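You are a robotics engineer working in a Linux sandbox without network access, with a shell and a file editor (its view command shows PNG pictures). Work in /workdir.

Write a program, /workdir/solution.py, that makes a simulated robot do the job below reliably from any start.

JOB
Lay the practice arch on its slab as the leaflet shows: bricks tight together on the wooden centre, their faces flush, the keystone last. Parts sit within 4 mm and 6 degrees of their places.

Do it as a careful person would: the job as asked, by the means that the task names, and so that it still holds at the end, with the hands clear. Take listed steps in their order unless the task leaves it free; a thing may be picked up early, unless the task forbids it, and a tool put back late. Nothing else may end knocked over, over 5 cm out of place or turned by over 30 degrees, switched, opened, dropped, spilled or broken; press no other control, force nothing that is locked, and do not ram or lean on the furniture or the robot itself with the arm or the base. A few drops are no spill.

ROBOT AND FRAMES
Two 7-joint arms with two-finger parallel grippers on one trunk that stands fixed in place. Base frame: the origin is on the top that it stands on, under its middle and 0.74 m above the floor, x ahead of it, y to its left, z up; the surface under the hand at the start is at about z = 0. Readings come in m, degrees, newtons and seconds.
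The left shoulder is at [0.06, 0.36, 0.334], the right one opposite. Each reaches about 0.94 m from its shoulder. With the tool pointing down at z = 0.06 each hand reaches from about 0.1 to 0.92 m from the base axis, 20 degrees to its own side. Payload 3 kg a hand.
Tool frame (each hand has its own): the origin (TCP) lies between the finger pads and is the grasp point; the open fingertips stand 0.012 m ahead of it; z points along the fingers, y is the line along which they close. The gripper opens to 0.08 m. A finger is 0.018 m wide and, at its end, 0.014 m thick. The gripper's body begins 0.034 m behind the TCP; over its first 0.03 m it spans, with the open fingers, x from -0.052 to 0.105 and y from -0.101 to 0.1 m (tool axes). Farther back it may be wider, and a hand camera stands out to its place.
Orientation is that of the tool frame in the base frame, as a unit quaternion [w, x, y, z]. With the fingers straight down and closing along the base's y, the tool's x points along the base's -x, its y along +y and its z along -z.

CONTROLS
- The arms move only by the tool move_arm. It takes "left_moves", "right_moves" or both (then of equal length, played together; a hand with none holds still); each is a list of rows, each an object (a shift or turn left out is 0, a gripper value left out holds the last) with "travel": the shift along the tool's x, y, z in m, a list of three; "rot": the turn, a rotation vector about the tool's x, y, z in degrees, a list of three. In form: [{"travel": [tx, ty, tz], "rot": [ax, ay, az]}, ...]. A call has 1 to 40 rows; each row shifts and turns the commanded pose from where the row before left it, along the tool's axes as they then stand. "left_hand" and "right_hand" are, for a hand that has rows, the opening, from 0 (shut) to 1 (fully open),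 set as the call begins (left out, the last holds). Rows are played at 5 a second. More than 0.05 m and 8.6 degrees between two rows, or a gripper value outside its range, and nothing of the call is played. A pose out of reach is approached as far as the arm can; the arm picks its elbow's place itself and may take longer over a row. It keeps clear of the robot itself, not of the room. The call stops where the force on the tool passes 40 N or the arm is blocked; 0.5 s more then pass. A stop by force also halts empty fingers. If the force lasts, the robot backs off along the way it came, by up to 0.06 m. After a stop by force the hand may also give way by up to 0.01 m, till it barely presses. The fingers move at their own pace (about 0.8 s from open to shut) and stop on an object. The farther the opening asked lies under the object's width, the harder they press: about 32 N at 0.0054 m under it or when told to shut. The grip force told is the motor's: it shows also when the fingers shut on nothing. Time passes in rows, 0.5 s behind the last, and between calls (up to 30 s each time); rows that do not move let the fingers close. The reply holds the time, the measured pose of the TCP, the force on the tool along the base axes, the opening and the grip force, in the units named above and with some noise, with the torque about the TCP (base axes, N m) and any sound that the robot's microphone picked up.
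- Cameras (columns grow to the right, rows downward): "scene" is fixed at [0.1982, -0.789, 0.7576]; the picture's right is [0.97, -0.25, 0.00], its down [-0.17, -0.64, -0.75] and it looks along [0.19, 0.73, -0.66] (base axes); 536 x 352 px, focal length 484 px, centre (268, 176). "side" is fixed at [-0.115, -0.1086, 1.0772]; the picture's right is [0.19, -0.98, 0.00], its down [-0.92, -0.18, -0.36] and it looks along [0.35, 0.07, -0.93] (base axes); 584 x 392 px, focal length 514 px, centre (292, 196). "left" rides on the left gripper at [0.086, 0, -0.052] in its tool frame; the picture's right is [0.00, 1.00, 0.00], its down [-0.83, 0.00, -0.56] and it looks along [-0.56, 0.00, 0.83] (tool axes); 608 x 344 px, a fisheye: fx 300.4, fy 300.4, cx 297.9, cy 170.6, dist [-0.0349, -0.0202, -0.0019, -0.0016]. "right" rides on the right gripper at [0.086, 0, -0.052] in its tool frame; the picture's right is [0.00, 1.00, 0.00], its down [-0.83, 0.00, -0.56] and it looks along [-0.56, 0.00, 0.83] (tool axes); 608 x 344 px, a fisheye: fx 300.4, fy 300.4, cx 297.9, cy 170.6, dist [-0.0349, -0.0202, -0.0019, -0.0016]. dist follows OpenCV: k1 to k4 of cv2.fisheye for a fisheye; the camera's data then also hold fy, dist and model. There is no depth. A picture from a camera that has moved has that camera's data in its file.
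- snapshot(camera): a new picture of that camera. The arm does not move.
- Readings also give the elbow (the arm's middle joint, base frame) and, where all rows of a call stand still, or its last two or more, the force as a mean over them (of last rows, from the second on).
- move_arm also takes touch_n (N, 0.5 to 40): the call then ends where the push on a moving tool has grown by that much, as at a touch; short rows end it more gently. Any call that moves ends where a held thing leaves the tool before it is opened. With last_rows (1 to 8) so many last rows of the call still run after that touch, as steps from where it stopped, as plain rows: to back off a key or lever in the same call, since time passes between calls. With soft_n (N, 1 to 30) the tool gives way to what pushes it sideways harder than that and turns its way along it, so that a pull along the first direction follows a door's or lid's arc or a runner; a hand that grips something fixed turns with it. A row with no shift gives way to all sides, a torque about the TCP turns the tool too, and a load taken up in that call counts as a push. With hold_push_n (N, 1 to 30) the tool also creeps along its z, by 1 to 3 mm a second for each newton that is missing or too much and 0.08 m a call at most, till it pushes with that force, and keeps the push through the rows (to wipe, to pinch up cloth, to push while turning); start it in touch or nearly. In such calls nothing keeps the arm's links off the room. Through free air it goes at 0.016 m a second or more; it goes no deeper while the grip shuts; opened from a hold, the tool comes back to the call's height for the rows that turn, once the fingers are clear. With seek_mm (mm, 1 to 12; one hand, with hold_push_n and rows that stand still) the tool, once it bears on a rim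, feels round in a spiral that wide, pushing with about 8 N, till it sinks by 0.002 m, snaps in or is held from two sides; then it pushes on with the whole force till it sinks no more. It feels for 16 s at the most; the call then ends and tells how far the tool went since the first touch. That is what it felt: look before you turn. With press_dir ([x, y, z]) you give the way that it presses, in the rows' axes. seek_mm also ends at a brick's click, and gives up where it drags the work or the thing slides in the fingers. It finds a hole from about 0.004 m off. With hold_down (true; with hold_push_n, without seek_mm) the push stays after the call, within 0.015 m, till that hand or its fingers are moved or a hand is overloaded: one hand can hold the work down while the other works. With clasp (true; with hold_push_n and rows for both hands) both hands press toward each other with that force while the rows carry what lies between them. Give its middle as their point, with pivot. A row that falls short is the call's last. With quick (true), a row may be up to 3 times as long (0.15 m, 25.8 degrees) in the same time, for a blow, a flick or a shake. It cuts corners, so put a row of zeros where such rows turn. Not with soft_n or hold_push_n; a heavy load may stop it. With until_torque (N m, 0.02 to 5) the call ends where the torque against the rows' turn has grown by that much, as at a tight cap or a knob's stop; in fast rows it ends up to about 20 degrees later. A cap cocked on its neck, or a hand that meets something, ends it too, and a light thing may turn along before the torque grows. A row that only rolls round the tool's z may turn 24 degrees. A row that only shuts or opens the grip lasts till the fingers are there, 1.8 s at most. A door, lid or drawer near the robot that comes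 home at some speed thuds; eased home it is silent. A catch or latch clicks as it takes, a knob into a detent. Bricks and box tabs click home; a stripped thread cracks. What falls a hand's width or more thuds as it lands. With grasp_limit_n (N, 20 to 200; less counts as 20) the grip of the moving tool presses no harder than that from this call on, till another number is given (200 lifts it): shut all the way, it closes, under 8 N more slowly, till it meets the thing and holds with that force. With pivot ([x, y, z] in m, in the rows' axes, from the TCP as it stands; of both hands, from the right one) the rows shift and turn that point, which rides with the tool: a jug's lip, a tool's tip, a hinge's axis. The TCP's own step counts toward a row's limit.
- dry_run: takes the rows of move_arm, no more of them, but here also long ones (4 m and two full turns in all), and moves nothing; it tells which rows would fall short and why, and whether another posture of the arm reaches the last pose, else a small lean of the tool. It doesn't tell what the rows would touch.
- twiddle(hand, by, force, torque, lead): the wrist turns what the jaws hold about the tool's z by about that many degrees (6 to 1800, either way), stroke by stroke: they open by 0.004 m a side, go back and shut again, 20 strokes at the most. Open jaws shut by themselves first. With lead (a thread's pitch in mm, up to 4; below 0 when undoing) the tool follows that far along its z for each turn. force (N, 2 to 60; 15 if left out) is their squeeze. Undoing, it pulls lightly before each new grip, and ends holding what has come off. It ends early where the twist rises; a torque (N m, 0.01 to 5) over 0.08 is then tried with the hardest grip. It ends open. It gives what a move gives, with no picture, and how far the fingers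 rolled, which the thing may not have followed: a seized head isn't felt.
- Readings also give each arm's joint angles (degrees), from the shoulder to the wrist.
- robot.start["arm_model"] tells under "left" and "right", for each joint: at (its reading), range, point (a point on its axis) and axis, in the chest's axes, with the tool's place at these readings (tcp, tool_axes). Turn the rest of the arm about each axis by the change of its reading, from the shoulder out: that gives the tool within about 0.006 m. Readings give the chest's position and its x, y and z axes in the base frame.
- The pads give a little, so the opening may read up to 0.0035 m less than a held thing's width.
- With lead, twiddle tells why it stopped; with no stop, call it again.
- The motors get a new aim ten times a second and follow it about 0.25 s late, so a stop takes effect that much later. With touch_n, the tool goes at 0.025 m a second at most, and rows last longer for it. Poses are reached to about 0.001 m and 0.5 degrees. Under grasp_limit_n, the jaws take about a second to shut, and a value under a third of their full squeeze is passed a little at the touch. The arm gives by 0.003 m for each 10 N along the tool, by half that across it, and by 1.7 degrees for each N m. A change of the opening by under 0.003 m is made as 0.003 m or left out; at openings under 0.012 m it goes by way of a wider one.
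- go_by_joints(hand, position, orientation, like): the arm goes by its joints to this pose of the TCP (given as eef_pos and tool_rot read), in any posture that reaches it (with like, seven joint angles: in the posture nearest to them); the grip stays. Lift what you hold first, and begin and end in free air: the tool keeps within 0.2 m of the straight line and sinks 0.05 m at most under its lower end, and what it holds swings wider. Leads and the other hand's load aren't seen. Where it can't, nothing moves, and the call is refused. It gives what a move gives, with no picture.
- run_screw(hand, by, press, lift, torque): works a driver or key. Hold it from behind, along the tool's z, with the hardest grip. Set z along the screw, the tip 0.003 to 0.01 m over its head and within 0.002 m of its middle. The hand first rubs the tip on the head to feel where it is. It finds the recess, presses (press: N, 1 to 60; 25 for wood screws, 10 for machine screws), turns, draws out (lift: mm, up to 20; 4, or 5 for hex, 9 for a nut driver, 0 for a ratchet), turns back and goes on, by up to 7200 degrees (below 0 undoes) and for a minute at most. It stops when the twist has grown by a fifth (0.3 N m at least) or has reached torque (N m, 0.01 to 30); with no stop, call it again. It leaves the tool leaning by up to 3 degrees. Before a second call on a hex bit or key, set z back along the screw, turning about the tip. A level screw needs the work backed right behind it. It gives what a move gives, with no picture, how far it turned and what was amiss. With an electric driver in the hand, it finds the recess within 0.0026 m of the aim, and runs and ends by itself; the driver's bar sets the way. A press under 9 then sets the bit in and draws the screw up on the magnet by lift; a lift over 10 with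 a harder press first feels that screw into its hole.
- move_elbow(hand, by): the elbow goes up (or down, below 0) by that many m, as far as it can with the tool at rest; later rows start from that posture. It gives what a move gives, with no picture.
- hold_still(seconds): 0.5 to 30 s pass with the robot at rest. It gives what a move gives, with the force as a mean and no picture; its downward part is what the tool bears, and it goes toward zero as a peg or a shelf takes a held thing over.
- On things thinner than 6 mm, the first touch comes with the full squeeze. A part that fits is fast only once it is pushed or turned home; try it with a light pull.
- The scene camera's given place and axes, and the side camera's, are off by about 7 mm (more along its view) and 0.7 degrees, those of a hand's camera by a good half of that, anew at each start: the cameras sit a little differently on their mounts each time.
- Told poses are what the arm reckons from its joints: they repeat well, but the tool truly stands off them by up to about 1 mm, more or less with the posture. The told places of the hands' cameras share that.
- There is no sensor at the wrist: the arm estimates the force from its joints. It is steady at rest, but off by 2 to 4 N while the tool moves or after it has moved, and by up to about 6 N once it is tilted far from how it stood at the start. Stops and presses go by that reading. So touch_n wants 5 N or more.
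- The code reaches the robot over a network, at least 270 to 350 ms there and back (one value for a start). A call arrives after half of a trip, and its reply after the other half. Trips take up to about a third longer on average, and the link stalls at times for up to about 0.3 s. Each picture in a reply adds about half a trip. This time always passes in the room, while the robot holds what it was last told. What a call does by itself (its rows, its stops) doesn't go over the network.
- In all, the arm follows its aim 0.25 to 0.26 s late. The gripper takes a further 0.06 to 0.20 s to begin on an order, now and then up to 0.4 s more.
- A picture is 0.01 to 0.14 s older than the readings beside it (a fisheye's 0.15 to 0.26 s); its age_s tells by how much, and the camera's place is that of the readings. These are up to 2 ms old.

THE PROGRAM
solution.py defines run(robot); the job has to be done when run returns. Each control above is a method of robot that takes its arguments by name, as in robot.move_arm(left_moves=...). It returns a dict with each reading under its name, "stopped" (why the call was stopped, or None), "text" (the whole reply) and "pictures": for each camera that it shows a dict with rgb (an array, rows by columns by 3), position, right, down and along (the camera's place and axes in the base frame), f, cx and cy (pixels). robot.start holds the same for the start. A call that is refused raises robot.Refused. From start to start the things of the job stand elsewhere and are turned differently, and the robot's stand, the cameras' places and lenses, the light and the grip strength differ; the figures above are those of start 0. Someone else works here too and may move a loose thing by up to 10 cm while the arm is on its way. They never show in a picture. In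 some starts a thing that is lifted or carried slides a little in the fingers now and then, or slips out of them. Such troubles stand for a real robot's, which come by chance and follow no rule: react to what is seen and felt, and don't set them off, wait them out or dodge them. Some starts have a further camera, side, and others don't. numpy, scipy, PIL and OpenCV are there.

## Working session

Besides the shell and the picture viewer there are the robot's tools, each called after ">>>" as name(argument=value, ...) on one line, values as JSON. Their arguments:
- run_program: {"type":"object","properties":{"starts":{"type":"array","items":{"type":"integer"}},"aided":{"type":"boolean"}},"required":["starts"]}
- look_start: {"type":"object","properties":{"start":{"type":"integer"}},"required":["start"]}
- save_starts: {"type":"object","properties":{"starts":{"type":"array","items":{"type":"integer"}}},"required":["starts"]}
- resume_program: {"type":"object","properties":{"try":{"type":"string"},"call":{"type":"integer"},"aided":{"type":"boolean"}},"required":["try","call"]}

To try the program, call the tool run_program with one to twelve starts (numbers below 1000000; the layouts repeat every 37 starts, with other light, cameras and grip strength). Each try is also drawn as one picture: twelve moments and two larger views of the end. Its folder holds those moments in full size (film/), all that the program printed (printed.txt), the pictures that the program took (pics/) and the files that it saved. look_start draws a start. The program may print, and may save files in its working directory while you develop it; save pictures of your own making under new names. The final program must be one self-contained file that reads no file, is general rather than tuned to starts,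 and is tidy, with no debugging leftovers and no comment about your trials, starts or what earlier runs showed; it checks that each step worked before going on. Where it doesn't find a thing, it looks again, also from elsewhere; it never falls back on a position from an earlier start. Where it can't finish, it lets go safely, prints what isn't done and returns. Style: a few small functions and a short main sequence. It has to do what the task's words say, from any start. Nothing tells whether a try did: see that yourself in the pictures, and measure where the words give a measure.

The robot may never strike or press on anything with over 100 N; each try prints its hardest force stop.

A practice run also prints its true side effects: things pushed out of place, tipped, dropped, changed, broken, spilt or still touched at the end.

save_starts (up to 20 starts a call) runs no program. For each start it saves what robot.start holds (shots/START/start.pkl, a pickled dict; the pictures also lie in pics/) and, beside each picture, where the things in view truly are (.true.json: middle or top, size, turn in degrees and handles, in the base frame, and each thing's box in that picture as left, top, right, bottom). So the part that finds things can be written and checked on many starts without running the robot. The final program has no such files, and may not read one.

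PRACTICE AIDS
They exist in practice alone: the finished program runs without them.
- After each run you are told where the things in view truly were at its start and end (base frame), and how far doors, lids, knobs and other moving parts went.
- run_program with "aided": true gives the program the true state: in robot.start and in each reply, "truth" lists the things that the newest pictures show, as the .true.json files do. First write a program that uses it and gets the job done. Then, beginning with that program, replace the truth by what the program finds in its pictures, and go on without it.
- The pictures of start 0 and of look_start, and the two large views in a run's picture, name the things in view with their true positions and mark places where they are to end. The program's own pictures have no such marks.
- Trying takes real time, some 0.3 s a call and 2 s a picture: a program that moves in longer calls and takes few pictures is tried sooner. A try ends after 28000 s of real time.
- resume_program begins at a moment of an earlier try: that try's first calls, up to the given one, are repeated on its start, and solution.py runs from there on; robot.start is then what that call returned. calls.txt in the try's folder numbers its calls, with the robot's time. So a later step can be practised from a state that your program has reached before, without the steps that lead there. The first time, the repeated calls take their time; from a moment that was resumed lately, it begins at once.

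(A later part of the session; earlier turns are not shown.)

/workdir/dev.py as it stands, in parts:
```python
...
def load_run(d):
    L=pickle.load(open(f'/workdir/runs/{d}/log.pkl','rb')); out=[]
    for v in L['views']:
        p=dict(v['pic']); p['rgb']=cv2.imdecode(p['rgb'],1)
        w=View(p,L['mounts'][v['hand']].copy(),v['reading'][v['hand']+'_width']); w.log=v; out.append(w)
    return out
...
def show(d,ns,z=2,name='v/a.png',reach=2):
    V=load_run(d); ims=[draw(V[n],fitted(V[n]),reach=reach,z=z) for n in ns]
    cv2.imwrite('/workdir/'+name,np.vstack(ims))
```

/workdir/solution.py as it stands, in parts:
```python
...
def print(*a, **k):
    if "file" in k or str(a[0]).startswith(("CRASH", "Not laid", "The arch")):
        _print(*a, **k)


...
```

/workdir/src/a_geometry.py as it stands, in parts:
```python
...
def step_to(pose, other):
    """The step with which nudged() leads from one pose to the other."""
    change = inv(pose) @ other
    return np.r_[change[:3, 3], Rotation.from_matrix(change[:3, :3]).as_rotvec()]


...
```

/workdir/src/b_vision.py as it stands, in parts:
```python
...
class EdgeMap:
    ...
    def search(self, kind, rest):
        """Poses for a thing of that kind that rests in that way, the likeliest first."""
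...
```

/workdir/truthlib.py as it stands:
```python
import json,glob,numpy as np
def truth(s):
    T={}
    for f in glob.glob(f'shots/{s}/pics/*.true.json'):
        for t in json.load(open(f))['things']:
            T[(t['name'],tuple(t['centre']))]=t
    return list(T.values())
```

View /workdir/runs/013_start26/film.png

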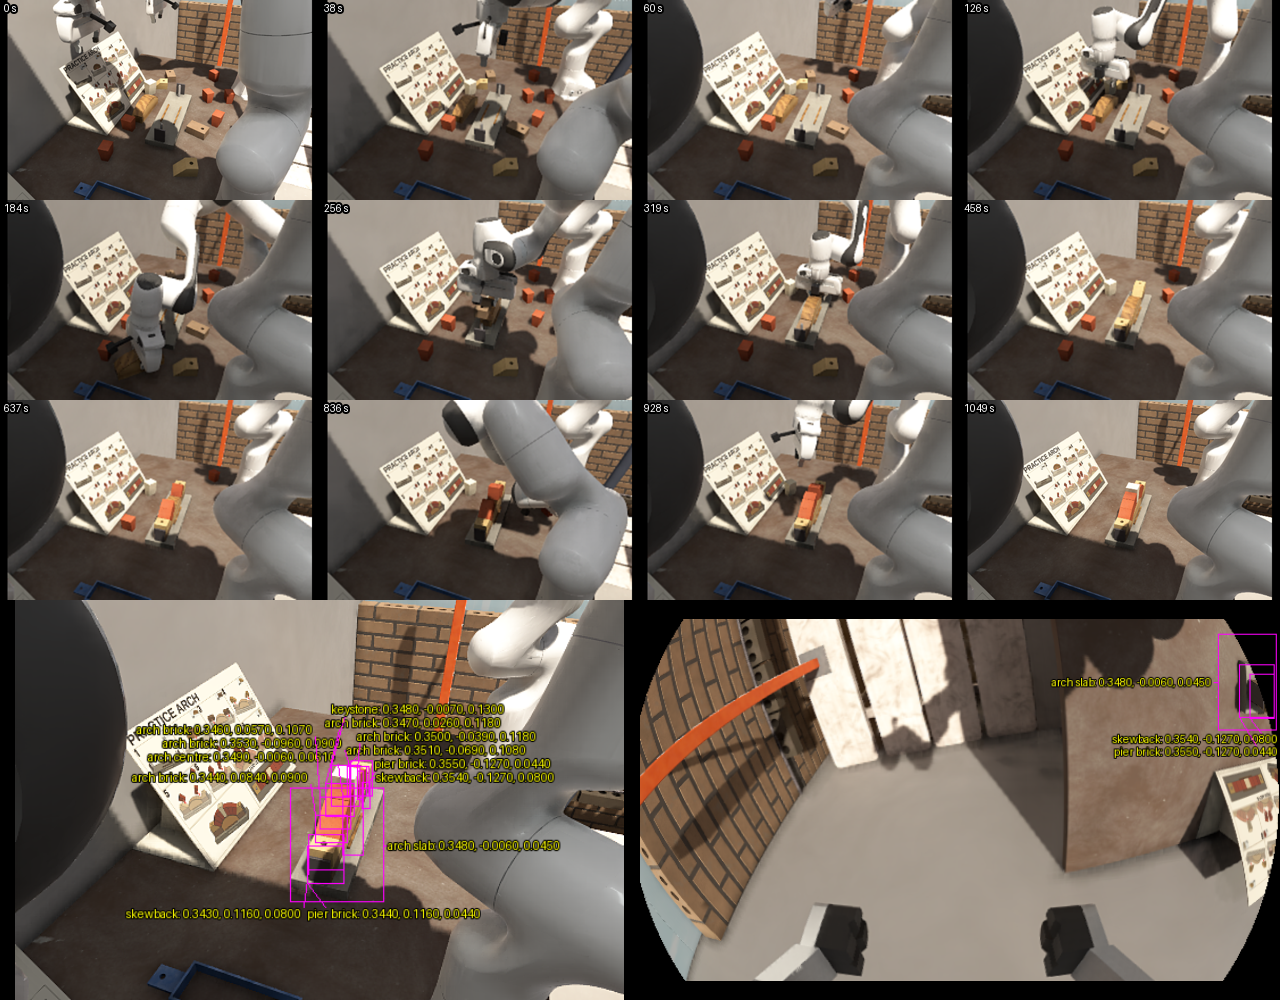

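```bash
cd /workdir; for s in 1 7 13; do echo == $s; sh lg.sh 013_start$s 0 70 170 | grep -v "PLAN.*\] [a-z]* -\?[0-9] [0-9.]* \[[-0-9 ]*\] \[[-0-9 ]*\]$"; done
```

```text
== 1
c91 v20 refit pier (-0.8 -0.1 -2.1 | -0.0 4.0 0.0) rating 0.68 n1 [0.72 0.67] [77. 99.] z 136.2
c238 v51 PLAN right brick [.215 .135 0] -> [.367 -.121 .07] brick 3 3.4 [0 0 40] [0 8] (1 dry: row 9: the arm would meet the other arm)
c273 v58 PLAN left brick [.241 .065 0] -> [.361 .003 .083] brick -2 .4 [0 0 40] [0 -8] (1 dry: row 9: the arm would meet the other arm)
c286 v61 STOP left the held thing left the tool[-2.1, 0.0, -1.2] w 0.0 []
c286 v61 TROUBLE the brick has slipped from the fingers
c303 v64 found [(brick, ([0.262, 0.123, 0.023]), ([-0., 1., 0.]))] missing before [brick]
c307 v64 PLAN right brick [.222 .215 0] -> [.365 -.099 .084] brick 2 3.7 [0 0 49] [0 -8] (3 dry: row 9: the arm would meet the other arm)
c337 v71 refit slab (-3.2 -0.2 0.3 | 0.1 -0.0 0.1) rating 0.79 n1 [0. 0.84] [ 0. 132.] z 0.3
c367 v77 NOTE short brick [ 0.1 0.2 -3.1]
c400 v84 NOTE short brick [ 0.4 0.5 -1.7]
c428 v85 PLAN none (20 dry: row 6: joint 4 at its end (1 is at the shoulder))
c470 v95 found [] missing before []
c491 v95 PLAN none (21 dry: row 6: the arm would meet the robot's body)
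c532 v105 found [] missing before []
c553 v105 PLAN none (21 dry: row 6: joint 4 at its end (1 is at the shoulder))
c595 v115 found [] missing before []
c616 v115 PLAN none (21 dry: row 6: the arm would meet the robot's body)
c616 v115 real 1530 cpu 103
== 7
c67 v15 NOTE short centre [-1.3 -0.2 -1.1]
c100 v22 NOTE short pier [-1.5 0.6 51.8]
c101 v22 NOTE short pier [-1.1 0. 33.9]
c102 v22 NOTE short pier [-2.1 0.4 32.3]
c103 v22 SEATED pier (-2.3 0.5 29.7 | 0.2 0.2 0.3)
c104 v22 TROUBLE the pier did not go home
c118 v25 found [] missing before []
c122 v26 refit pier (1.5 -0.2 4.9 | -0.5 -2.6 -0.5) rating 0.62 n8 [0.74 0.64] [77. 98.] z 144.9
c130 v28 NOTE short pier [-0. 0.1 50.4]
c135 v29 RELEASED pier (-0.8 0.5 1.5 | -0.8 4.3 0.5)
c135 v29 TROUBLE the pier does not sit right
c152 v32 found [] missing before []
c165 v35 refit pier (-0.6 -1.1 -3.9 | -1.0 1.8 -0.2) rating 0.61 n8 [0.59 0.65] [77. 99.] z 101.1
c177 v38 NOTE short pier [-1. 0.1 50.1]
c178 v38 NOTE short pier [-0.7 0.8 23.6]
c179 v38 NOTE short pier [-0.3 0.2 7. ]
c228 v48 TROUBLE the fingers missed the skewback
c251 v50 refit skewback (-0.6 -2.5 0.0 | -0.0 0.0 4.1) rating 0.10 n1 [0.05 0.13] [146. 250.] z 0.4
c251 v50 found [(skewback, ([-0.005, -0.167, 0.019]), ([0., 0., 1.]))] missing before [skewback]
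c257 v50 PLAN right skewback [.148 .2 -0] -> [.343 .108 .061] skewback 1 1.2 [10 0 26] [0 -16] (11 dry: row 11: the arm would meet the robot's body)
c329 v57 PLAN left brick [.08 -.21 0] -> [.13 -.1 0] None .6 [0 0 48] [0 -16] (39 dry: row 12: the arm would meet the robot's body)
c518 v97 PLAN left brick [.319 -.245 -0] -> [.329 .014 .091] brick 1 3.9 [0 0 49] [0 16] (2 dry: row 9: the arm would meet the other arm)
c553 v104 PLAN left brick [.248 -.348 0] -> [.322 -.036 .092] brick -1 2.9 [0 0 40] [0 -24] (1 dry: row 9: the arm would meet the other arm)
c578 v110 NOTE short brick [-0.7 0. 1.7]
c602 v114 found [] missing before []
c651 v124 found [] missing before []
c651 v124 real 1576 cpu 94
== 13
c132 v29 NOTE short pier [-0.8 -1. -1.5]
c194 v43 NOTE short skewback [-0.6 -1.1 -1.8]
c257 v51 PLAN left brick [.37 .264 0] -> [.41 .3 0] None .3 [0 0 40] [0 -8] (22 dry: row 11: the arm would meet the robot's body)
c303 v56 PLAN left brick [.411 .301 -0] -> [.41 .3 0] None .1 [0 0 40] [0 0] (21 dry: row 17: joint 2, 4 at its end (1 is at the shoulder))
c351 v61 PLAN left brick [.409 .3 -.001] -> [.41 .3 0] None .1 [0 0 40] [0 0] (22 dry: row 11: the arm would meet the robot's body)
c397 v66 PLAN left brick [.409 .3 -0] -> [.41 .3 0] None .1 [0 0 40] [0 0] (22 dry: row 11: the arm would meet the robot's body)
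c442 v71 PLAN left brick [.409 .3 -0] -> [.41 .3 0] None .1 [0 0 40] [0 0] (22 dry: row 11: the arm would meet the robot's body)
c489 v76 PLAN left brick [.409 .3 -0] -> [.41 .3 0] None .1 [0 0 40] [0 0] (22 dry: row 11: the arm would meet the robot's body)
c535 v81 PLAN left brick [.41 .3 -0] -> [.41 .3 0] None .1 [0 0 40] [0 0] (22 dry: row 11: the arm would meet the robot's body)
c583 v86 PLAN left brick [.41 .3 -0] -> [.41 .3 0] None .1 [0 0 40] [0 0] (22 dry: row 11: the arm would meet the robot's body)
c631 v91 PLAN left brick [.409 .301 -0] -> [.41 .3 0] None .1 [0 0 40] [0 0] (22 dry: row 11: the arm would meet the robot's body)
c678 v96 PLAN left brick [.41 .3 -0] -> [.41 .3 0] None .1 [0 0 40] [0 0] (22 dry: row 11: the arm would meet the robot's body)
c725 v101 PLAN left brick [.41 .3 -.001] -> [.41 .3 0] None .1 [0 0 40] [0 0] (22 dry: row 17: joint 2, 4 at its end (1 is at the shoulder))
c770 v106 PLAN left brick [.41 .3 -0] -> [.41 .3 0] None .1 [0 0 40] [0 0] (22 dry: row 11: the arm would meet the robot's body)
c815 v111 PLAN left brick [.409 .3 -0] -> [.41 .3 0] None .1 [0 0 40] [0 0] (22 dry: row 11: the arm would meet the robot's body)
c861 v116 PLAN left brick [.409 .3 -0] -> [.41 .3 0] None .1 [0 0 40] [0 0] (22 dry: row 11: the arm would meet the robot's body)
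c907 v121 PLAN left brick [.41 .3 -0] -> [.41 .3 0] None .1 [0 0 40] [0 0] (22 dry: row 11: the arm would meet the robot's body)
c953 v126 PLAN left brick [.41 .3 -0] -> [.41 .3 0] None .1 [0 0 40] [0 0] (22 dry: row 11: the arm would meet the robot's body)
c999 v131 PLAN left brick [.409 .3 -0] -> [.41 .3 0] None .1 [0 0 40] [0 0] (22 dry: row 11: the arm would meet the robot's body)
c1046 v136 PLAN left brick [.409 .3 -0] -> [.41 .3 0] None .1 [0 0 40] [0 0] (22 dry: row 11: the arm would meet the robot's body)
c1093 v141 PLAN left brick [.409 .3 -.001] -> [.41 .3 0] None .1 [0 0 40] [0 0] (22 dry: row 11: the arm would meet the robot's body)
c1141 v146 PLAN left brick [.41 .3 -0] -> [.41 .3 0] None .1 [0 0 40] [0 0] (22 dry: row 17: joint 2, 4 at its end (1 is at the shoulder))
c1189 v151 PLAN left brick [.41 .3 -0] -> [.41 .3 0] None .1 [0 0 40] [0 0] (22 dry: row 11: the arm would meet the robot's body)
c1234 v156 PLAN left brick [.41 .3 -0] -> [.41 .3 0] None .1 [0 0 40] [0 0] (22 dry: row 11: the arm would meet the robot's body)
c1281 v161 PLAN left brick [.409 .301 -0] -> [.41 .3 0] None .1 [0 0 40] [0 0] (22 dry: row 11: the arm would meet the robot's body)
c1327 v166 PLAN left brick [.409 .3 -0] -> [.41 .3 0] None .1 [0 0 40] [0 0] (22 dry: row 11: the arm would meet the robot's body)
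c1375 v171 PLAN left brick [.409 .3 -0] -> [.41 .3 0] None .1 [0 0 40] [0 0] (22 dry: row 11: the arm would meet the robot's body)
c1422 v176 PLAN left brick [.409 .299 -0] -> [.41 .3 0] None .1 [0 0 40] [0 0] (22 dry: row 11: the arm would meet the robot's body)
c1469 v181 PLAN left brick [.409 .3 -0] -> [.41 .3 0] None .1 [0 0 40] [0 0] (22 dry: row 11: the arm would meet the robot's body)
c1516 v186 PLAN left brick [.41 .301 -0] -> [.41 .3 0] None .1 [0 0 40] [0 0] (22 dry: row 11: the arm would meet the robot's body)
c1564 v191 PLAN left brick [.41 .3 -0] -> [.41 .3 0] None .1 [0 0 40] [0 0] (22 dry: row 11: the arm would meet the robot's body)
c1611 v196 PLAN left brick [.41 .3 -0] -> [.41 .3 0] None .1 [0 0 40] [0 0] (22 dry: row 11: the arm would meet the robot's body)
c1656 v201 PLAN left brick [.409 .3 -0] -> [.41 .3 0] None .1 [0 0 40] [0 0] (22 dry: row 11: the arm would meet the robot's body)
c1702 v206 PLAN left brick [.41 .3 -0] -> [.41 .3 0] None .1 [0 0 40] [0 0] (22 dry: row 11: the arm would meet the robot's body)
c1747 v211 PLAN left brick [.409 .301 -0] -> [.41 .3 0] None .1 [0 0 40] [0 0] (22 dry: row 17: joint 2, 4 at its end (1 is at the shoulder))
c1772 v216 real 4371 cpu 264
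```

```bash
cd /workdir && cat > raw.sh <<'E'
# raw.sh RUN c0 c1 [width]
awk -v a=$2 -v b=$3 '{c=substr($2,2)+0; if (c>=a && c<=b) print}' runs/$1/log.txt | sed -E 's/ +/ /g; s/^ ?[0-9.]+ //; s/stopped in row ([0-9]+) \(\w+ hand\): the force on the tool changed by as much as was asked; the commanded pose now lies on the row.s line, as far along as the tool got/touch r\1/; s/\[ /[/g; s/elbow z.*//' | cut -c1-${4:-130}
E
sh raw.sh 013_start7 75 182 120 | grep -v "found\|dry"
```

```text
c76 v16 PLAN right pier [0.476 -0.382 0. ] -> [0.308 -0.132 0.026] ('pier', -1) cost 2.1 grasp [-22. 0. 30.] lean/pitch 
c80 v17 refit pier (-1.0 -0.0 0.1 | -0.0 -0.0 -0.1) rating 0.87 n1 [0.85 0.92] [70. 105.] z 0.1
c81 v17 mv right F [0.8, 1.4, 1.5] w 0.0538 0.1 q [-16 12 13 154 -13 14 -101] 
c83 v18 refit pier (0.1 -0.2 0.0 | -0.0 -0.0 0.0) rating 0.85 n1 [0.84 0.87] [139. 210.] z 0.1
c84 v18 mv right F [0.4, 2.6, -0.8] w 0.0538 0.0 q [-12 20 8 152 -18 9 -96] 
c85 v18 mv right F [0.4, 1.3, -0.9] w 0.0461 20.7 q [-12 20 8 152 -18 9 -96] 
c88 v19 truth pier brick [0.475, -0.382, 0.069] -69.0 0
c88 v19 refit pier (-0.3 -0.9 0.4 | 0.1 -0.0 0.7) rating 0.71 n1 [0.67 0.77] [77. 98.] z 51.9
c92 v20 truth pier brick [0.467, -0.034, 0.159] -8.0 1
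c92 v20 refit pier (-0.1 -0.0 0.0 | 0.2 0.0 -0.1) rating 0.70 n1 [0.73 0.7 ] [77. 98.] z 142.0
c92 v20 refit slab (0.7 0.8 -0.1 | 0.0 0.0 -0.1) rating 0.76 n1 [0.72 0.79] [106. 250.] z -0.1
c92 v20 AIM pier (-119.4 142.8 115.2 | 0.3 0.4 90.4)
c96 v21 truth pier brick [0.308, -0.132, 0.12] -99.0 1
c96 v21 refit pier (-0.1 -0.0 -0.1 | 0.2 0.1 -0.1) rating 0.63 n1 [0.57 0.7 ] [77. 98.] z 103.5
c96 v21 refit slab (0.2 0.0 0.0 | 0.0 0.1 0.1) rating 0.68 n1 [0.61 0.72] [138. 322.] z -0.1
c96 v21 AIM pier (-0.5 -0.3 76.9 | -0.0 0.5 -0.5)
c97 v21 mv right F [0.9, 2.2, -0.9] w 0.0461 20.6 q [1 -8 48 164 16 23 -48] 
c99 v22 truth pier brick [0.308, -0.132, 0.112] -98.0 0
c99 v22 refit pier (0.0 -0.0 0.0 | 0.0 0.1 -0.0) rating 0.63 n1 [0.61 0.68] [77. 98.] z 95.1
c99 v22 refit slab (0.5 0.2 0.0 | 0.0 0.1 0.0) rating 0.64 n1 [0.57 0.67] [175. 403.] z -0.1
c99 v22 AIM pier (0.6 -0.5 68.2 | 0.3 0.3 -0.1)
c100 v22 STOP right touch r5 [2.4, 9.4, -1.5] w 0.0458 []
c100 v22 NOTE short pier [-1.5 0.6 51.8]
c101 v22 STOP right touch r6 [0.6, 1.3, -4.2] w 0.0458 []
c101 v22 NOTE short pier [-1.1 0. 33.9]
c102 v22 STOP right touch r3 [2.9, 3.7, -2.4] w 0.0458 []
c102 v22 NOTE short pier [-2.1 0.4 32.3]
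c103 v22 STOP right touch r3 [2.1, 5.4, -3.1] w 0.0458 []
c103 v22 SEATED pier (-2.3 0.5 29.7 | 0.2 0.2 0.3)
c104 v22 TROUBLE the pier did not go home
c108 v23 truth pier brick [0.399, 0.022, 0.262] 29.0 13
c113 v24 truth pier brick [0.245, -0.011, 0.261] 180.0 13
c118 v25 truth pier brick [0.366, -0.08, 0.261] -60.0 13
c118 v25 refit pier (-0.1 0.0 0.5 | -0.0 -0.0 0.2) rating 0.75 n1 [0.8 0.74] [112. 213.] z 0.5
c118 v25 refit keystone (0.3 -0.1 0.3 | -0.0 0.0 0.2) rating 0.71 n1 [0.61 0.76] [52. 159.] z 0.3
c118 v25 refit brick (0.3 0.2 0.1 | -0.0 -0.0 -0.1) rating 0.79 n1 [0.89 0.77] [75. 166.] z 0.1
c118 v25 refit brick (-0.1 -0.4 0.2 | -0.0 -0.0 -0.2) rating 0.71 n1 [0.85 0.65] [75. 114.] z 0.2
c118 v25 refit skewback (0.2 0.3 -0.1 | 0.0 -0.0 0.0) rating 0.75 n1 [0.71 0.78] [118. 214.] z -0.1
c118 v25 refit brick (0.2 -0.3 -0.1 | -0.0 0.0 -0.2) rating 0.76 n1 [0.81 0.75] [80. 186.] z -0.1
c118 v25 refit brick (-0.1 0.4 -0.0 | -0.0 -0.0 -0.0) rating 0.57 n1 [0.82 0.5 ] [20. 50.] z -0.0
c118 v25 refit brick (0.5 0.1 0.0 | -0.0 0.0 0.9) rating 0.63 n1 [0.69 0.64] [21. 92.] z 0.0
c118 v25 refit slab (0.1 -0.4 -0.1 | -0.0 0.0 -0.0) rating 0.61 n1 [0.74 0.55] [251. 516.] z -0.1
c118 v25 refit slab (0.0 0.0 -0.0 | -0.0 0.0 0.0) rating 0.61 n1 [0.74 0.55] [251. 517.] z -0.2
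c118 v25 RELEASED centre (0.8 0.7 0.2 | 0.2 -0.3 0.0)
c119 v25 PLAN right pier [0.366 -0.081 0.239] -> [0.308 -0.13 0.027] ('pier', -1) cost 0.2 grasp [-22. 1. 30.] lean/pitc
c122 v26 refit pier (1.5 -0.2 4.9 | -0.5 -2.6 -0.5) rating 0.62 n8 [0.74 0.64] [77. 98.] z 144.9
c122 v26 refit slab (-0.4 0.2 -0.0 | 0.0 -0.0 0.1) rating 0.72 n1 [0.71 0.74] [106. 250.] z -0.2
c122 v26 AIM pier (-119.8 143.8 118.2 | 1.9 -2.6 90.1)
c126 v27 refit pier (-0.0 0.0 0.0 | 0.4 0.1 0.0) rating 0.67 n1 [0.59 0.75] [77. 98.] z 104.9
c126 v27 refit slab (-0.1 0.2 -0.0 | 0.0 -0.0 -0.1) rating 0.65 n1 [0.6 0.68] [130. 323.] z -0.2
c126 v27 AIM pier (-0.9 0.5 78.3 | 0.2 0.1 -0.1)
c127 v27 mv right F [2.2, 2.2, -2.8] w 0.0458 20.5 q [2 -7 46 165 20 19 -51] 
c129 v28 refit pier (0.0 -0.0 -0.0 | -0.2 -0.1 0.0) rating 0.66 n1 [0.64 0.7 ] [77. 98.] z 94.5
c129 v28 refit slab (0.9 0.4 -0.1 | 0.0 0.1 0.1) rating 0.61 n1 [0.63 0.6 ] [180. 388.] z -0.3
c129 v28 AIM pier (0.9 -0.6 67.6 | 0.1 0.1 -0.3)
c130 v28 STOP right touch r6 [1.3, 5.9, -3.9] w 0.0458 []
c130 v28 NOTE short pier [-0. 0.1 50.4]
c131 v28 mv right F [0.8, 11.4, 2.1] w 0.0458 21.2 q [13 12 24 162 -28 6 -18] 
c131 v28 SEATED pier (-0.0 0.4 1.4 | 0.0 0.5 -0.1)
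c135 v29 truth pier brick [0.309, -0.131, 0.044] -98.0 0
c135 v29 refit slab (-0.0 -0.2 0.4 | -0.1 -0.0 -0.2) rating 0.75 n1 [0.69 0.78] [59. 305.] z 0.1
c135 v29 refit pier (-0.7 -0.1 -0.2 | -0.9 3.6 0.6) rating 0.62 n1 [0.65 0.64] [31. 82.] z 28.7
c135 v29 RELEASED pier (-0.8 0.5 1.5 | -0.8 4.3 0.5)
c135 v29 TROUBLE the pier does not sit right
c152 v32 refit pier (0.0 0.1 -0.4 | -0.0 0.0 -0.2) rating 0.76 n1 [0.9 0.71] [102. 207.] z 0.0
c152 v32 refit keystone (-0.1 -0.1 -0.0 | -0.0 0.0 0.2) rating 0.69 n1 [0.55 0.76] [44. 134.] z 0.3
c152 v32 refit brick (0.3 0.3 -0.4 | -0.0 -0.0 -0.2) rating 0.78 n1 [0.88 0.75] [75. 166.] z -0.4
c152 v32 refit brick (-0.1 0.0 0.1 | 0.0 -0.0 -0.1) rating 0.71 n1 [0.8 0.67] [81. 134.] z 0.3
c152 v32 refit skewback (0.0 0.1 0.1 | 0.0 -0.0 -0.4) rating 0.79 n1 [0.83 0.78] [156. 280.] z -0.0
c152 v32 refit brick (-0.1 -0.1 -0.1 | -0.0 0.0 -0.1) rating 0.72 n1 [0.8 0.7] [78. 164.] z -0.2
c152 v32 refit brick (0.3 -0.2 0.1 | -0.0 0.0 -0.3) rating 0.71 n1 [0.85 0.67] [72. 158.] z 0.1
c152 v32 refit brick (-0.3 -0.3 0.1 | -0.0 0.0 -0.1) rating 0.73 n1 [0.77 0.74] [28. 108.] z 0.1
c152 v32 refit slab (-0.6 -0.7 -0.0 | -0.0 -0.1 0.1) rating 0.76 n1 [0.73 0.77] [260. 1026.] z 0.1
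c152 v32 refit slab (-0.0 0.0 -0.0 | -0.0 -0.0 -0.0) rating 0.76 n1 [0.74 0.77] [260. 1025.] z 0.1
c152 v32 refit centre (-0.2 0.1 0.2 | -0.4 0.2 -0.1) rating 0.83 n1 [0.84 0.83] [75. 585.] z 27.2
c152 v32 RELEASED centre (0.6 0.8 0.3 | -0.1 -0.0 -0.1)
c153 v32 PLAN right pier [0.308 -0.129 0.028] -> [0.308 -0.131 0.027] ('pier', -1) cost 2.4 grasp [-22. 0. 30.] lean/pit
c157 v33 refit pier (-1.1 -0.7 -0.0 | -0.0 -0.0 0.1) rating 0.60 n1 [0.49 0.67] [31. 81.] z 28.5
c158 v33 mv right F [0.2, 2.4, 0.6] w 0.0538 0.2 q [3 -1 44 166 16 12 -50] 
c160 v34 refit pier (-0.1 0.0 -0.8 | 0.0 -0.0 -0.5) rating 0.52 n1 [0.47 0.55] [62. 152.] z 27.8
c161 v34 mv right F [1.6, 0.5, 0.0] w 0.0538 0.1 q [14 10 25 164 -14 4 -30] 
c162 v34 mv right F [1.2, 0.4, 0.2] w 0.0458 21.4 q [14 10 25 164 -14 4 -30] 
c165 v35 refit pier (-0.6 -1.1 -3.9 | -1.0 1.8 -0.2) rating 0.61 n8 [0.59 0.65] [77. 99.] z 101.1
c169 v36 truth pier brick [0.466, -0.032, 0.154] -9.0 2
c169 v36 refit pier (0.0 0.0 -0.2 | 1.4 -0.1 0.2) rating 0.69 n1 [0.75 0.66] [77. 98.] z 137.0
c169 v36 refit slab (-0.4 0.4 -0.1 | -0.0 -0.0 -0.0) rating 0.72 n1 [0.7 0.74] [106. 253.] z -0.0
c169 v36 AIM pier (-120.3 142.1 110.0 | -0.8 1.8 89.5)
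c173 v37 refit pier (-0.0 -0.0 -0.0 | -0.4 0.1 0.0) rating 0.64 n1 [0.61 0.7 ] [77. 98.] z 104.5
c173 v37 refit slab (0.1 -0.0 0.0 | -0.0 0.0 -0.0) rating 0.70 n1 [0.64 0.74] [148. 319.] z 0.0
c173 v37 AIM pier (-0.3 0.0 77.6 | -0.5 0.2 -0.3)
c174 v37 mv right F [-0.1, 1.6, -1.2] w 0.0458 21.5 q [-7 -11 57 163 19 25 -49] 
c176 v38 refit pier (-0.0 -0.0 0.0 | -0.1 -0.1 0.0) rating 0.62 n1 [0.62 0.66] [77. 98.] z 94.6
c176 v38 refit slab (0.2 0.1 -0.0 | -0.0 0.0 -0.0) rating 0.68 n1 [0.58 0.74] [172. 393.] z -0.0
c176 v38 AIM pier (-0.1 -0.2 67.7 | -0.1 0.1 -0.2)
c177 v38 STOP right touch r6 [1.3, 4.7, -3.5] w 0.0458 []
c177 v38 NOTE short pier [-1. 0.1 50.1]
c178 v38 STOP right touch r8 [0.2, 3.8, -0.9] w 0.0458 []
c178 v38 NOTE short pier [-0.7 0.8 23.6]
c179 v38 STOP right touch r5 [-1.4, 0.6, -3.0] w 0.0458 []
c179 v38 NOTE short pier [-0.3 0.2 7. ]
c180 v38 mv right F [1.9, 7.7, -0.3] w 0.0458 21.1 q [-6 13 42 160 -41 15 -6] 
c180 v38 SEATED pier (-0.4 -0.0 0.8 | 0.1 -0.1 0.2)
```

```bash
cd /workdir && sh raw.sh 013_start13 228 257 330 | grep "dry\|PLAN" | cut -c1-250 | head -12; grep PLAN runs/013_start13/log.txt | head -7 | cut -c8-190; for s in 24 28; do echo == $s; sh lg.sh 013_start$s 0 70 170 | grep -v "PLAN.*\] [a-z]* -\?[0-9] [0-9.]* \[[-0-9 ]*\] \[[-0-9 ]*\]$" | grep -v "found \[\] missing before \[\]"; done
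```

```text
c235 v51 dry: right hand would fall short: row 19, 20, 21, 22 (row 19: the arm would meet the robot's body; short by 0.062 m and 31.0 degrees; no clear posture reaches the last pose from here; it does with the tool turned by [-13.0, 0.0, -8.0] degree
c236 v51 dry: right hand would fall short: row 9, 10, 11, 12, 21, 22, 23, 24 (row 9: the arm would meet the other arm; short by 0.053 m and 4.0 degrees; no clear posture reaches the last pose from here; it does with the tool turned by [-12.0, 0.0, -9
c237 v51 dry: right hand would fall short: row 21, 22, 23, 24 (row 21: the arm would meet the robot's body; short by 0.032 m and 16.0 degrees; no clear posture reaches the last pose from here; it does with the tool turned by [-12.0, 0.0, -9.0] degree
c238 v51 dry: right hand would fall short: row 19, 20, 21 (row 19: the arm would meet the robot's body; short by 0.007 m and 3.0 degrees; another posture of the arm reaches the last pose)
c239 v51 dry: right hand would fall short: row 20, 21, 22, 23 (row 20: the arm would meet the robot's body; short by 0.023 m and 11.0 degrees; no clear posture reaches the last pose from here; it does with the tool turned by [-14.0, 0.0, -6.0] degree
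c240 v51 dry: right hand would fall short: row 9, 10, 11, 12, 13, 14, 15, 16, 17, 18, 19, 20, 21, 22, 23, 24 (row 9: the arm would meet the other arm; short by 0.046 m and 3.0 degrees; no clear posture reaches the last pose from here; it does with th
c241 v51 dry: right hand would fall short: row 20, 21, 22, 23 (row 20: the arm would meet the robot's body; short by 0.07 m and 37.0 degrees; no clear posture reaches the last pose from here; it does with the tool turned by [-7.0, 11.0, -8.0] degrees
c242 v51 dry: right hand would fall short: row 8, 9, 19, 20, 21, 22 (row 8: the arm is stretched; short by 0.043 m and 6.0 degrees; another posture of the arm reaches the last pose)
c243 v51 dry: right hand would fall short: row 11, 12, 13, 14, 20, 21, 22, 23, 24 (row 11: the arm would meet the robot's body; short by 0.059 m and 0.0 degrees; no clear posture reaches the last pose from here; it does with the tool turned by [-9.0,
c244 v51 dry: right hand would fall short: row 21, 22, 23, 24 (row 21: joint 3, 7 at its end (1 is at the shoulder); short by 0.059 m and 32.0 degrees; no clear posture reaches the last pose from here; it does with the tool turned by [-9.0, 0.0, -12.
c245 v51 dry: right hand would fall short: row 9, 10, 11, 12, 13, 14, 15, 16, 22, 23, 24, 25 (row 9: the arm would meet the other arm; short by 0.051 m and 9.0 degrees; no clear posture reaches the last pose from here; it does with the tool turned by
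c246 v51 dry: right hand would fall short: row 17, 19, 20, 21, 22 (row 17: the arm would meet the robot's body; short by 0.006 m and 3.0 degrees; no clear posture reaches the last pose from here; it does with the tool turned by [-14.0, 0.0, -6.0] deg
c0 v-1 PLAN none
c47 v9 PLAN right centre [ 0.484 -0.066  0.   ] -> [0.219 0.109 0.027] ('centre', 0) cost 1.4 grasp [ 0.  0. 50.] lean/pitch [0. 8.] x [ 1.  -0.   0.1]
c78 v16 PLAN left pier [0.501 0.262 0.   ] -> [0.337 0.104 0.027] ('pier', 1) cost 2.2 grasp [-22.   0.  30.] lean/pitch [ 0. -0.] x [ 1. -0. -0.]
c109 v23 PLAN right pier [ 0.503 -0.341  0.   ] -> [0.098 0.112 0.027] ('pier', -1) cost 3.2 grasp [-22.   0.  30.] lean/pitch [ 0. -0.] x [ 1. -0. -0.]
c141 v30 PLAN left skewback [0.457 0.158 0.   ] -> [0.34  0.105 0.061] ('skewback', 1) cost 0.3 grasp [10.  0. 26.] lean/pitch [ 0. -8.] x [ 1.  -0.  -0.1]
c171 v37 PLAN right skewback [ 0.326 -0.023  0.   ] -> [0.098 0.112 0.061] ('skewback', -1) cost 7.2 grasp [10.  0. 33.] lean/pitch [ 0. 24.] x [ 0.9 -0.   0.4]
c203 v44 PLAN left brick [ 0.253 -0.121  0.   ] -> [0.289 0.106 0.069] ('brick', 3) cost 0.9 grasp [ 0.  0. 40.] lean/pitch [0. 8.] x [ 1.  -0.   0.1]
== 24
c101 v22 NOTE short pier [-0.9 -0.2 51.2]
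c102 v22 NOTE short pier [-1.2 -0.1 32.8]
c103 v22 NOTE short pier [-1. 0.1 29.6]
c104 v22 SEATED pier (-0.8 0.1 21.8 | 0.1 0.3 0.3)
c105 v22 TROUBLE the pier did not go home
c124 v26 refit pier (-2.2 -0.1 -4.0 | 0.1 10.5 -0.4) rating 0.71 n2 [0.82 0.73] [77. 98.] z 137.0
c132 v28 NOTE short pier [-1.3 -0.4 50.8]
c133 v28 NOTE short pier [-2.3 -0.1 38.2]
c134 v28 NOTE short pier [-2.2 0.1 37.3]
c135 v28 SEATED pier (-3.1 0.0 36.2 | -0.1 0.2 -0.2)
c136 v28 TROUBLE the pier did not go home
c235 v49 PLAN left skewback [.091 -.164 -0] -> [.321 -.129 .061] skewback -1 5.9 [22 0 33] [0 -16] (2 dry: row 10: the arm would meet the robot's body)
c280 v59 STOP left the held thing left the tool[-0.4, 0.0, -0.3] w 0.0047 []
c280 v59 TROUBLE the brick has slipped from the fingers
c296 v62 found [(brick, ([0.253, 0.08 , 0.023]), ([-0., 1., 0.]))] missing before [brick]
c305 v64 TROUBLE the fingers missed the brick
c327 v67 refit brick (-0.8 1.4 0.0 | -0.0 0.0 0.1) rating 0.05 n1 [0.06 0.05] [ 82. 174.] z -0.2
c327 v67 found [(brick, ([0.154, 0.043, 0.028]), ([0., 0., 1.]))] missing before [brick]
c328 v67 PLAN left brick [.19 -.047 0] -> [.344 .062 .069] brick 3 1.2 [0 0 40] [0 8] (1 dry: row 5: the arm would meet the robot's body)
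c397 v81 PLAN left brick [.264 -.316 0] -> [.33 -.059 .083] brick -2 3.7 [0 0 40] [0 -16] (2 dry: row 10: the arm would meet the other arm)
c459 v95 RELEASED brick (1.3 -0.5 -1.9 | -0.2 0.1 -0.2)
c465 v95 PLAN left brick [.219 -.225 0] -> [.339 .017 .092] brick 1 8.8 [0 0 40] [0 16] (2 dry: row 9: the arm would meet the other arm)
c499 v102 PLAN none
c540 v112 refit brick (0.4 0.1 -0.1 | -0.8 -2.6 -0.5) rating 0.28 n1 [0.14 0.76] [ 64. 181.] z 70.1
c540 v112 found [] missing before [brick]
c540 v112 PLAN none
c581 v122 found [] missing before [brick]
c581 v122 PLAN none
c623 v132 found [] missing before [brick]
c623 v132 PLAN none
c623 v132 real 1519 cpu 159
== 28
c99 v22 NOTE short pier [ 1.1 0.6 -1.4]
c116 v25 STOP left the held thing left the tool[-0.5, 0.2, -0.1] w 0.008 []
c116 v25 TROUBLE the pier has slipped from the fingers
c132 v28 found [(pier, ([0.39 , 0.265, 0.017]), ([0., 0., 1.]))] missing before [pier]
c189 v41 NOTE short skewback [ 0.7 1.3 -1.8]
c200 v42 PLAN right skewback [.269 .236 .001] -> [.333 .087 .061] skewback -1 3.6 [22 0 33] [0 8] (2 dry: row 9: the arm would meet the other arm)
c210 v44 STOP right the held thing left the tool[-2.9, -0.8, -0.1] w 0.0168 []
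c210 v44 TROUBLE the skewback has slipped from the fingers
c229 v47 found [(skewback, ([0.26 , 0.222, 0.019]), ([0., 0., 1.]))] missing before [skewback]
c231 v47 PLAN right skewback [.26 .222 0] -> [.333 .087 .061] skewback -1 2.1 [22 0 33] [0 0] (1 dry: row 9: the arm would meet the other arm)
c255 v53 NOTE short skewback [-0.3 -2. -2. ]
c272 v56 TROUBLE the hand touched something on its way to the brick
c293 v59 refit brick (3.1 5.1 0.3 | 0.0 0.0 -1.5) rating 0.17 n1 [0.08 0.22] [ 90. 192.] z -0.2
c293 v59 found [(brick, ([0.156, 0.108, 0.027]), ([0., 0., 1.]))] missing before [brick]
c307 v62 STOP right the held thing left the tool[-1.6, 0.3, -1.7] w 0.0 ['heard: thud']
c307 v62 TROUBLE the brick has slipped from the fingers
c328 v65 refit brick (4.3 -1.0 0.1 | 0.0 0.0 -0.2) rating 0.10 n1 [0.13 0.08] [105. 210.] z 0.2
c328 v65 found [(brick, ([ 0.211, -0.108, 0.016]), ([ 1. , -0. , 0.1])), (brick, ([ 0.23 , -0.01 , 0.016]), ([ 1. , -0. , 0.1]))] missing before [brick, brick]
c330 v65 PLAN right brick [.293 .329 .001] -> [.336 .037 .07] brick -3 2.2 [0 0 40] [0 -16] (1 dry: row 11: the arm would meet the robot's body)
c344 v68 STOP right the held thing left the tool[-1.2, -0.8, -0.3] w 0.012 ['heard: thud']
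c344 v68 TROUBLE the brick has slipped from the fingers
c365 v71 found [(brick, ([0.182, 0.306, 0.028]), ([-0., -0., -1.]))] missing before [brick]
c390 v77 NOTE short brick [-0.2 0.9 -1.8]
c398 v78 PLAN left brick [.192 -.169 -0] -> [.14 -.13 0] None .1 [0 0 40] [0 -0]
c457 v90 PLAN right brick [.543 -.185 0] -> [.54 -.33 0] None .3 [-8 0 40] [0 8]
c508 v101 NOTE short brick [-0.1 1.4 -1.7]
c521 v102 PLAN right brick [.254 .004 .013] -> [.43 -.36 0] None 8.6 [8 0 40] [0 -56] (4 dry: row 21: the arm would meet the robot's body)
c558 v110 refit brick (-0.4 0.1 1.0 | -0.5 2.0 -0.1) rating 0.11 n8 [0.16 0.09] [30. 47.] z 51.3
c558 v110 TROUBLE the brick is not seen in the fingers
c575 v113 found [(brick, ([ 0.397, -0.319, 0.016]), ([1. , 0. , 0.1]))] missing before [brick]
c575 v113 PLAN none
c617 v123 PLAN none
c657 v133 PLAN none
c697 v143 PLAN none
c697 v143 real 1570 cpu 136
```

```bash
cd /workdir && python -c "
from dev import *
show('013_start1',[70,71],z=2)
s=pickle.load(open('shots/0/start.pkl','rb')); m=s['arm_model']['left']
for k,v in m.items(): print(k,v)
"
```

```text
at [35.67, 9.09, -5.88, 119.39, 1.18, 51.59, 29.17]
range [[-164.0, 164.0], [-99.0, 99.0], [-164.0, 164.0], [6.0, 174.0], [-164.0, 164.0], [-33.0, 179.0], [-209.0, 119.0]]
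point [[0.06, 0.36, 0.0], [0.06, 0.36, 0.0], [0.1006, 0.3309, 0.3121], [0.1713, 0.2905, 0.2991], [0.4781, 0.1176, 0.1251], [0.4781, 0.1176, 0.1251], [0.5549, 0.0748, 0.0181]]
axis [[0.0, 0.0, -1.0], [0.5831, 0.8124, 0.0], [-0.1283, 0.0921, -0.9874], [0.4978, 0.8671, 0.0162], [-0.6844, 0.3813, 0.6214], [0.4867, 0.8736, 0.0], [0.0002, -0.0001, 1.0]]
slides [False, False, False, False, False, False, False]
tcp [0.5549, 0.0748, -0.0819]
tool_axes [[-1.0, -0.0007, 0.0002], [-0.0007, 1.0, 0.0001], [-0.0002, 0.0001, -1.0]]
```

View /workdir/v/a.png

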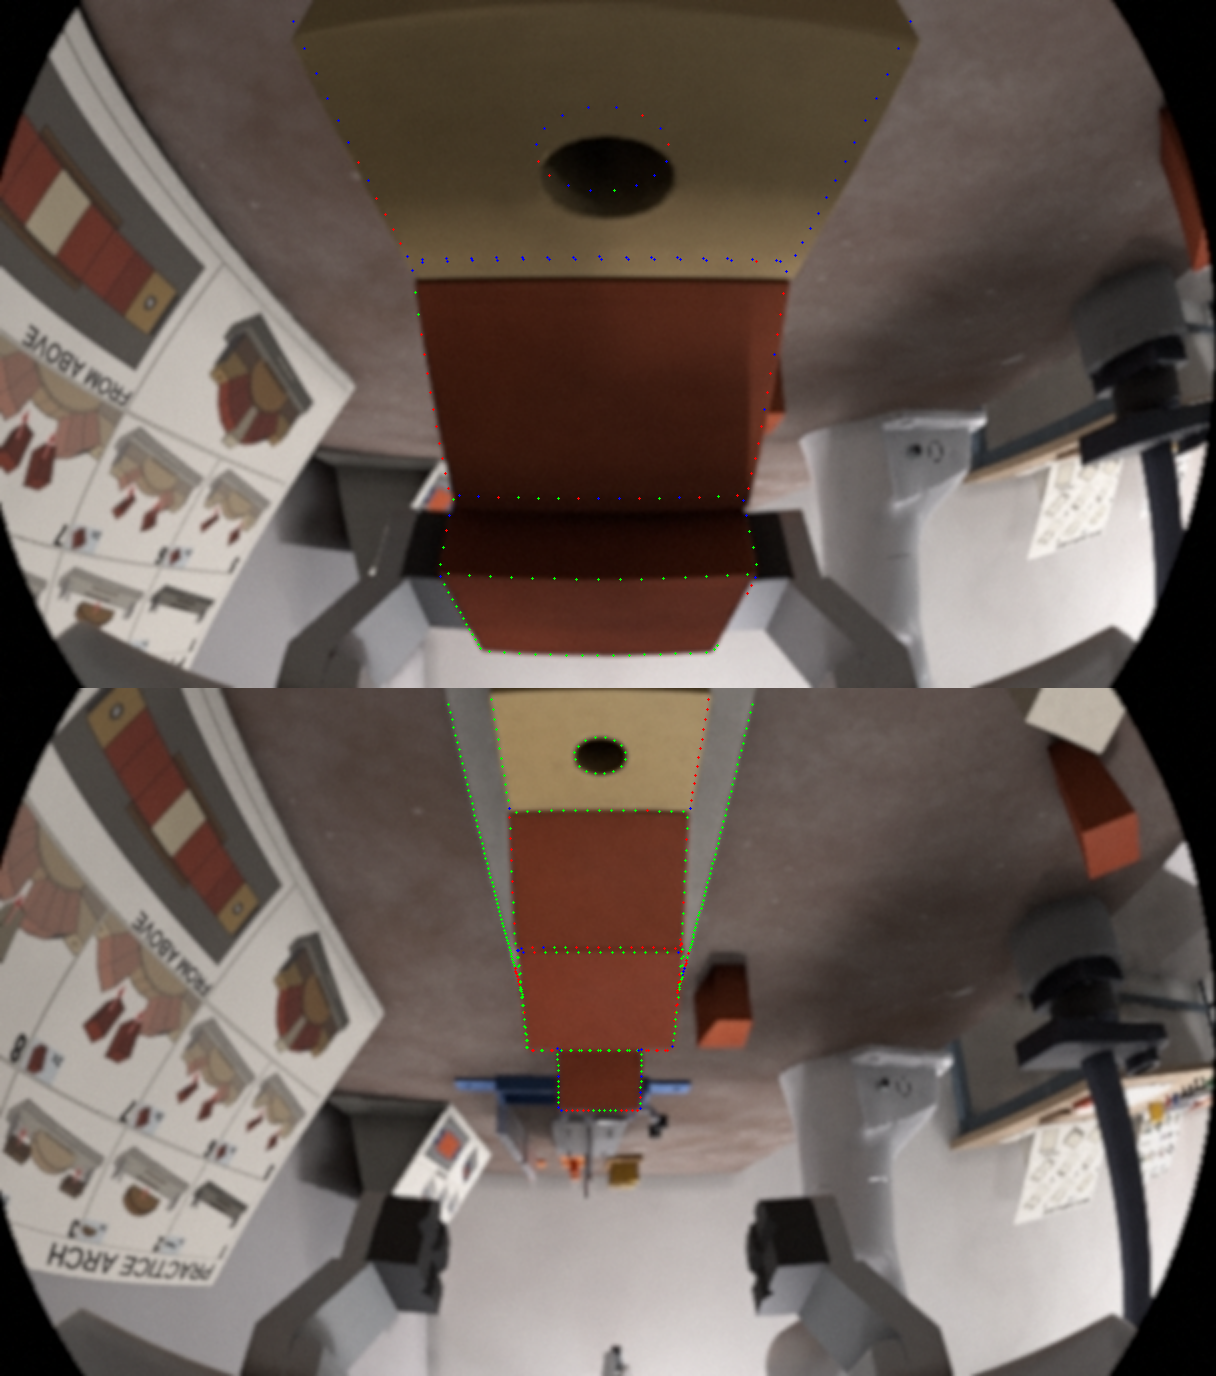

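```bash
cd /workdir && sh raw.sh 013_start1 320 338 140 | grep -v "truth\|mv "; python - <<'P'
import re,glob,numpy as np
R=[]
for f in glob.glob('/workdir/runs/013_*/log.txt'):
    for l in open(f):
        m=re.search(r'refit slab \((\S+) (\S+) (\S+) \| (\S+) (\S+) (\S+)\) rating (\S+)',l)
        if m: R.append([float(x) for x in m.groups()])
R=np.array(R); print(len(R),R[:,:6].std(0).round(2),np.percentile(abs(R[:,:6]),[95,99,100],axis=0).round(1),np.percentile(R[:,6],[0,1,5,50]))
P
```

```text
c324 v68 refit brick (0.5 0.1 0.3 | 0.2 0.3 -0.2) rating 0.75 n1 [0.93 0.64] [45. 54.] z 123.1
c324 v68 refit slab (-0.0 0.3 -0.5 | 0.0 -0.0 0.1) rating 0.67 n1 [0.5 0.73] [25. 125.] z 0.4
c324 v68 AIM brick (-74.0 122.1 11.9 | -13.7 -25.8 89.6)
c329 v69 refit brick (-0.9 -0.0 -0.4 | -0.2 -0.7 0.1) rating 0.79 n1 [0.9 0.76] [45. 53.] z 140.0
c329 v69 refit slab (0.1 -1.1 -0.4 | -0.1 0.1 -0.2) rating 0.65 n1 [0.46 0.69] [33. 247.] z -0.0
c329 v69 AIM brick (-1.4 0.0 63.3 | -0.2 -0.7 0.3)
c332 v70 refit brick (1.3 -0.1 0.4 | 0.0 -0.3 -0.0) rating 0.75 n1 [0.9 0.68] [30. 28.] z 93.2
c332 v70 refit slab (0.0 -0.0 0.0 | -0.1 0.0 -0.0) rating 0.65 n1 [0.46 0.68] [33. 247.] z -0.0
c332 v70 AIM brick (0.7 0.6 12.3 | 0.3 -0.2 -0.2)
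c333 v70 SEATED brick (0.2 0.4 -0.6 | 0.3 -0.6 -0.2)
c337 v71 refit slab (-3.2 -0.2 0.3 | 0.1 -0.0 0.1) rating 0.79 n1 [0. 0.84] [0. 132.] z 0.3
c337 v71 refit brick (0.6 -0.2 0.6 | 0.2 0.2 0.2) rating 0.67 n1 [0.7 0.72] [30. 30.] z 82.4
c337 v71 RELEASED brick (0.6 0.1 -0.1 | 0.6 -0.3 -0.1)
289 [0.58 0.45 0.29 0.04 0.05 0.1 ] [[1.2 1.  0.6 0.1 0.1 0.2]
 [2.1 1.4 0.8 0.1 0.1 0.3]
 [3.2 1.8 1.6 0.2 0.2 0.4]] [0.54 0.56 0.61 0.75]
```

```bash
cd /workdir && python - <<'P'
from dev import *
V=load_run('013_start1')
ref=None
for i,v in enumerate(V[:85]):
    for f in v.log.get('fits',[]):
        if f[0]=='slab':
            ref=f[2] if ref is None else ref
            print(i,v.log['hand'][0],(step_to(ref,f[2])[:3]*1000).round(1),end=' | ')
show('013_start1',[68,69],z=2)
P
```

```text
13 r [0. 0. 0.] | 14 r [ 0.1 -0.5 -0.4] | 15 r [ 0.1 -0.7 -0.2] | 16 r [-1.1 -1.2  0.3] | 20 l [0.  0.1 0.6] | 21 l [0.1 0.4 0.7] | 22 l [0.1 0.6 0.7] | 23 l [0.1 0.8 0.7] | 27 r [-0.  -0.   0.3] | 28 r [-1.  -0.9 -0. ] | 29 r [-0.9 -0.9 -0. ] | 30 r [-1.2 -0.7  0.5] | 34 r [-1.7  0.3  0.2] | 35 r [-1.1 -0.7  0.9] | 36 r [-1.  -0.8  0.9] | 37 r [-1.2 -0.6  0.9] | 41 r [-0.1  0.3  0.3] | 42 r [-1.  -0.7  0.3] | 43 r [-1.  -0.7  0.3] | 44 r [-1.3 -0.5  0.7] | 48 l [0.3 0.7 1.4] | 49 l [0.1 1.3 1.5] | 50 l [-0.2  1.5  1.7] | 51 l [-0.1  1.   1.2] | 55 r [0.2 0.9 0.9] | 56 r [-0.5 -1.   0.2] | 57 r [-0.8 -1.1  0.4] | 58 r [-2.5 -1.   0.7] | 64 l [ 0.1 -0.1  1.2] | 64 l [ 0.1 -0.1  1.3] | 68 r [0.1 0.2 0.7] | 69 r [ 0.1 -0.9  0.3] | 70 r [ 0.1 -1.   0.3] | 71 r [-3.1 -1.1  0.7] | 75 r [-1.1  0.1  1.4] | 76 r [-1.  -0.6  1.7] | 77 r [-0.8 -0.9  1.4] | 78 r [-1.  -0.9  0.7] | 82 r [-1.3 -0.1  0.9] | 83 r [-0.8 -1.2  1.1] | 84 r [-0.8 -1.2  0.9] | 
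```

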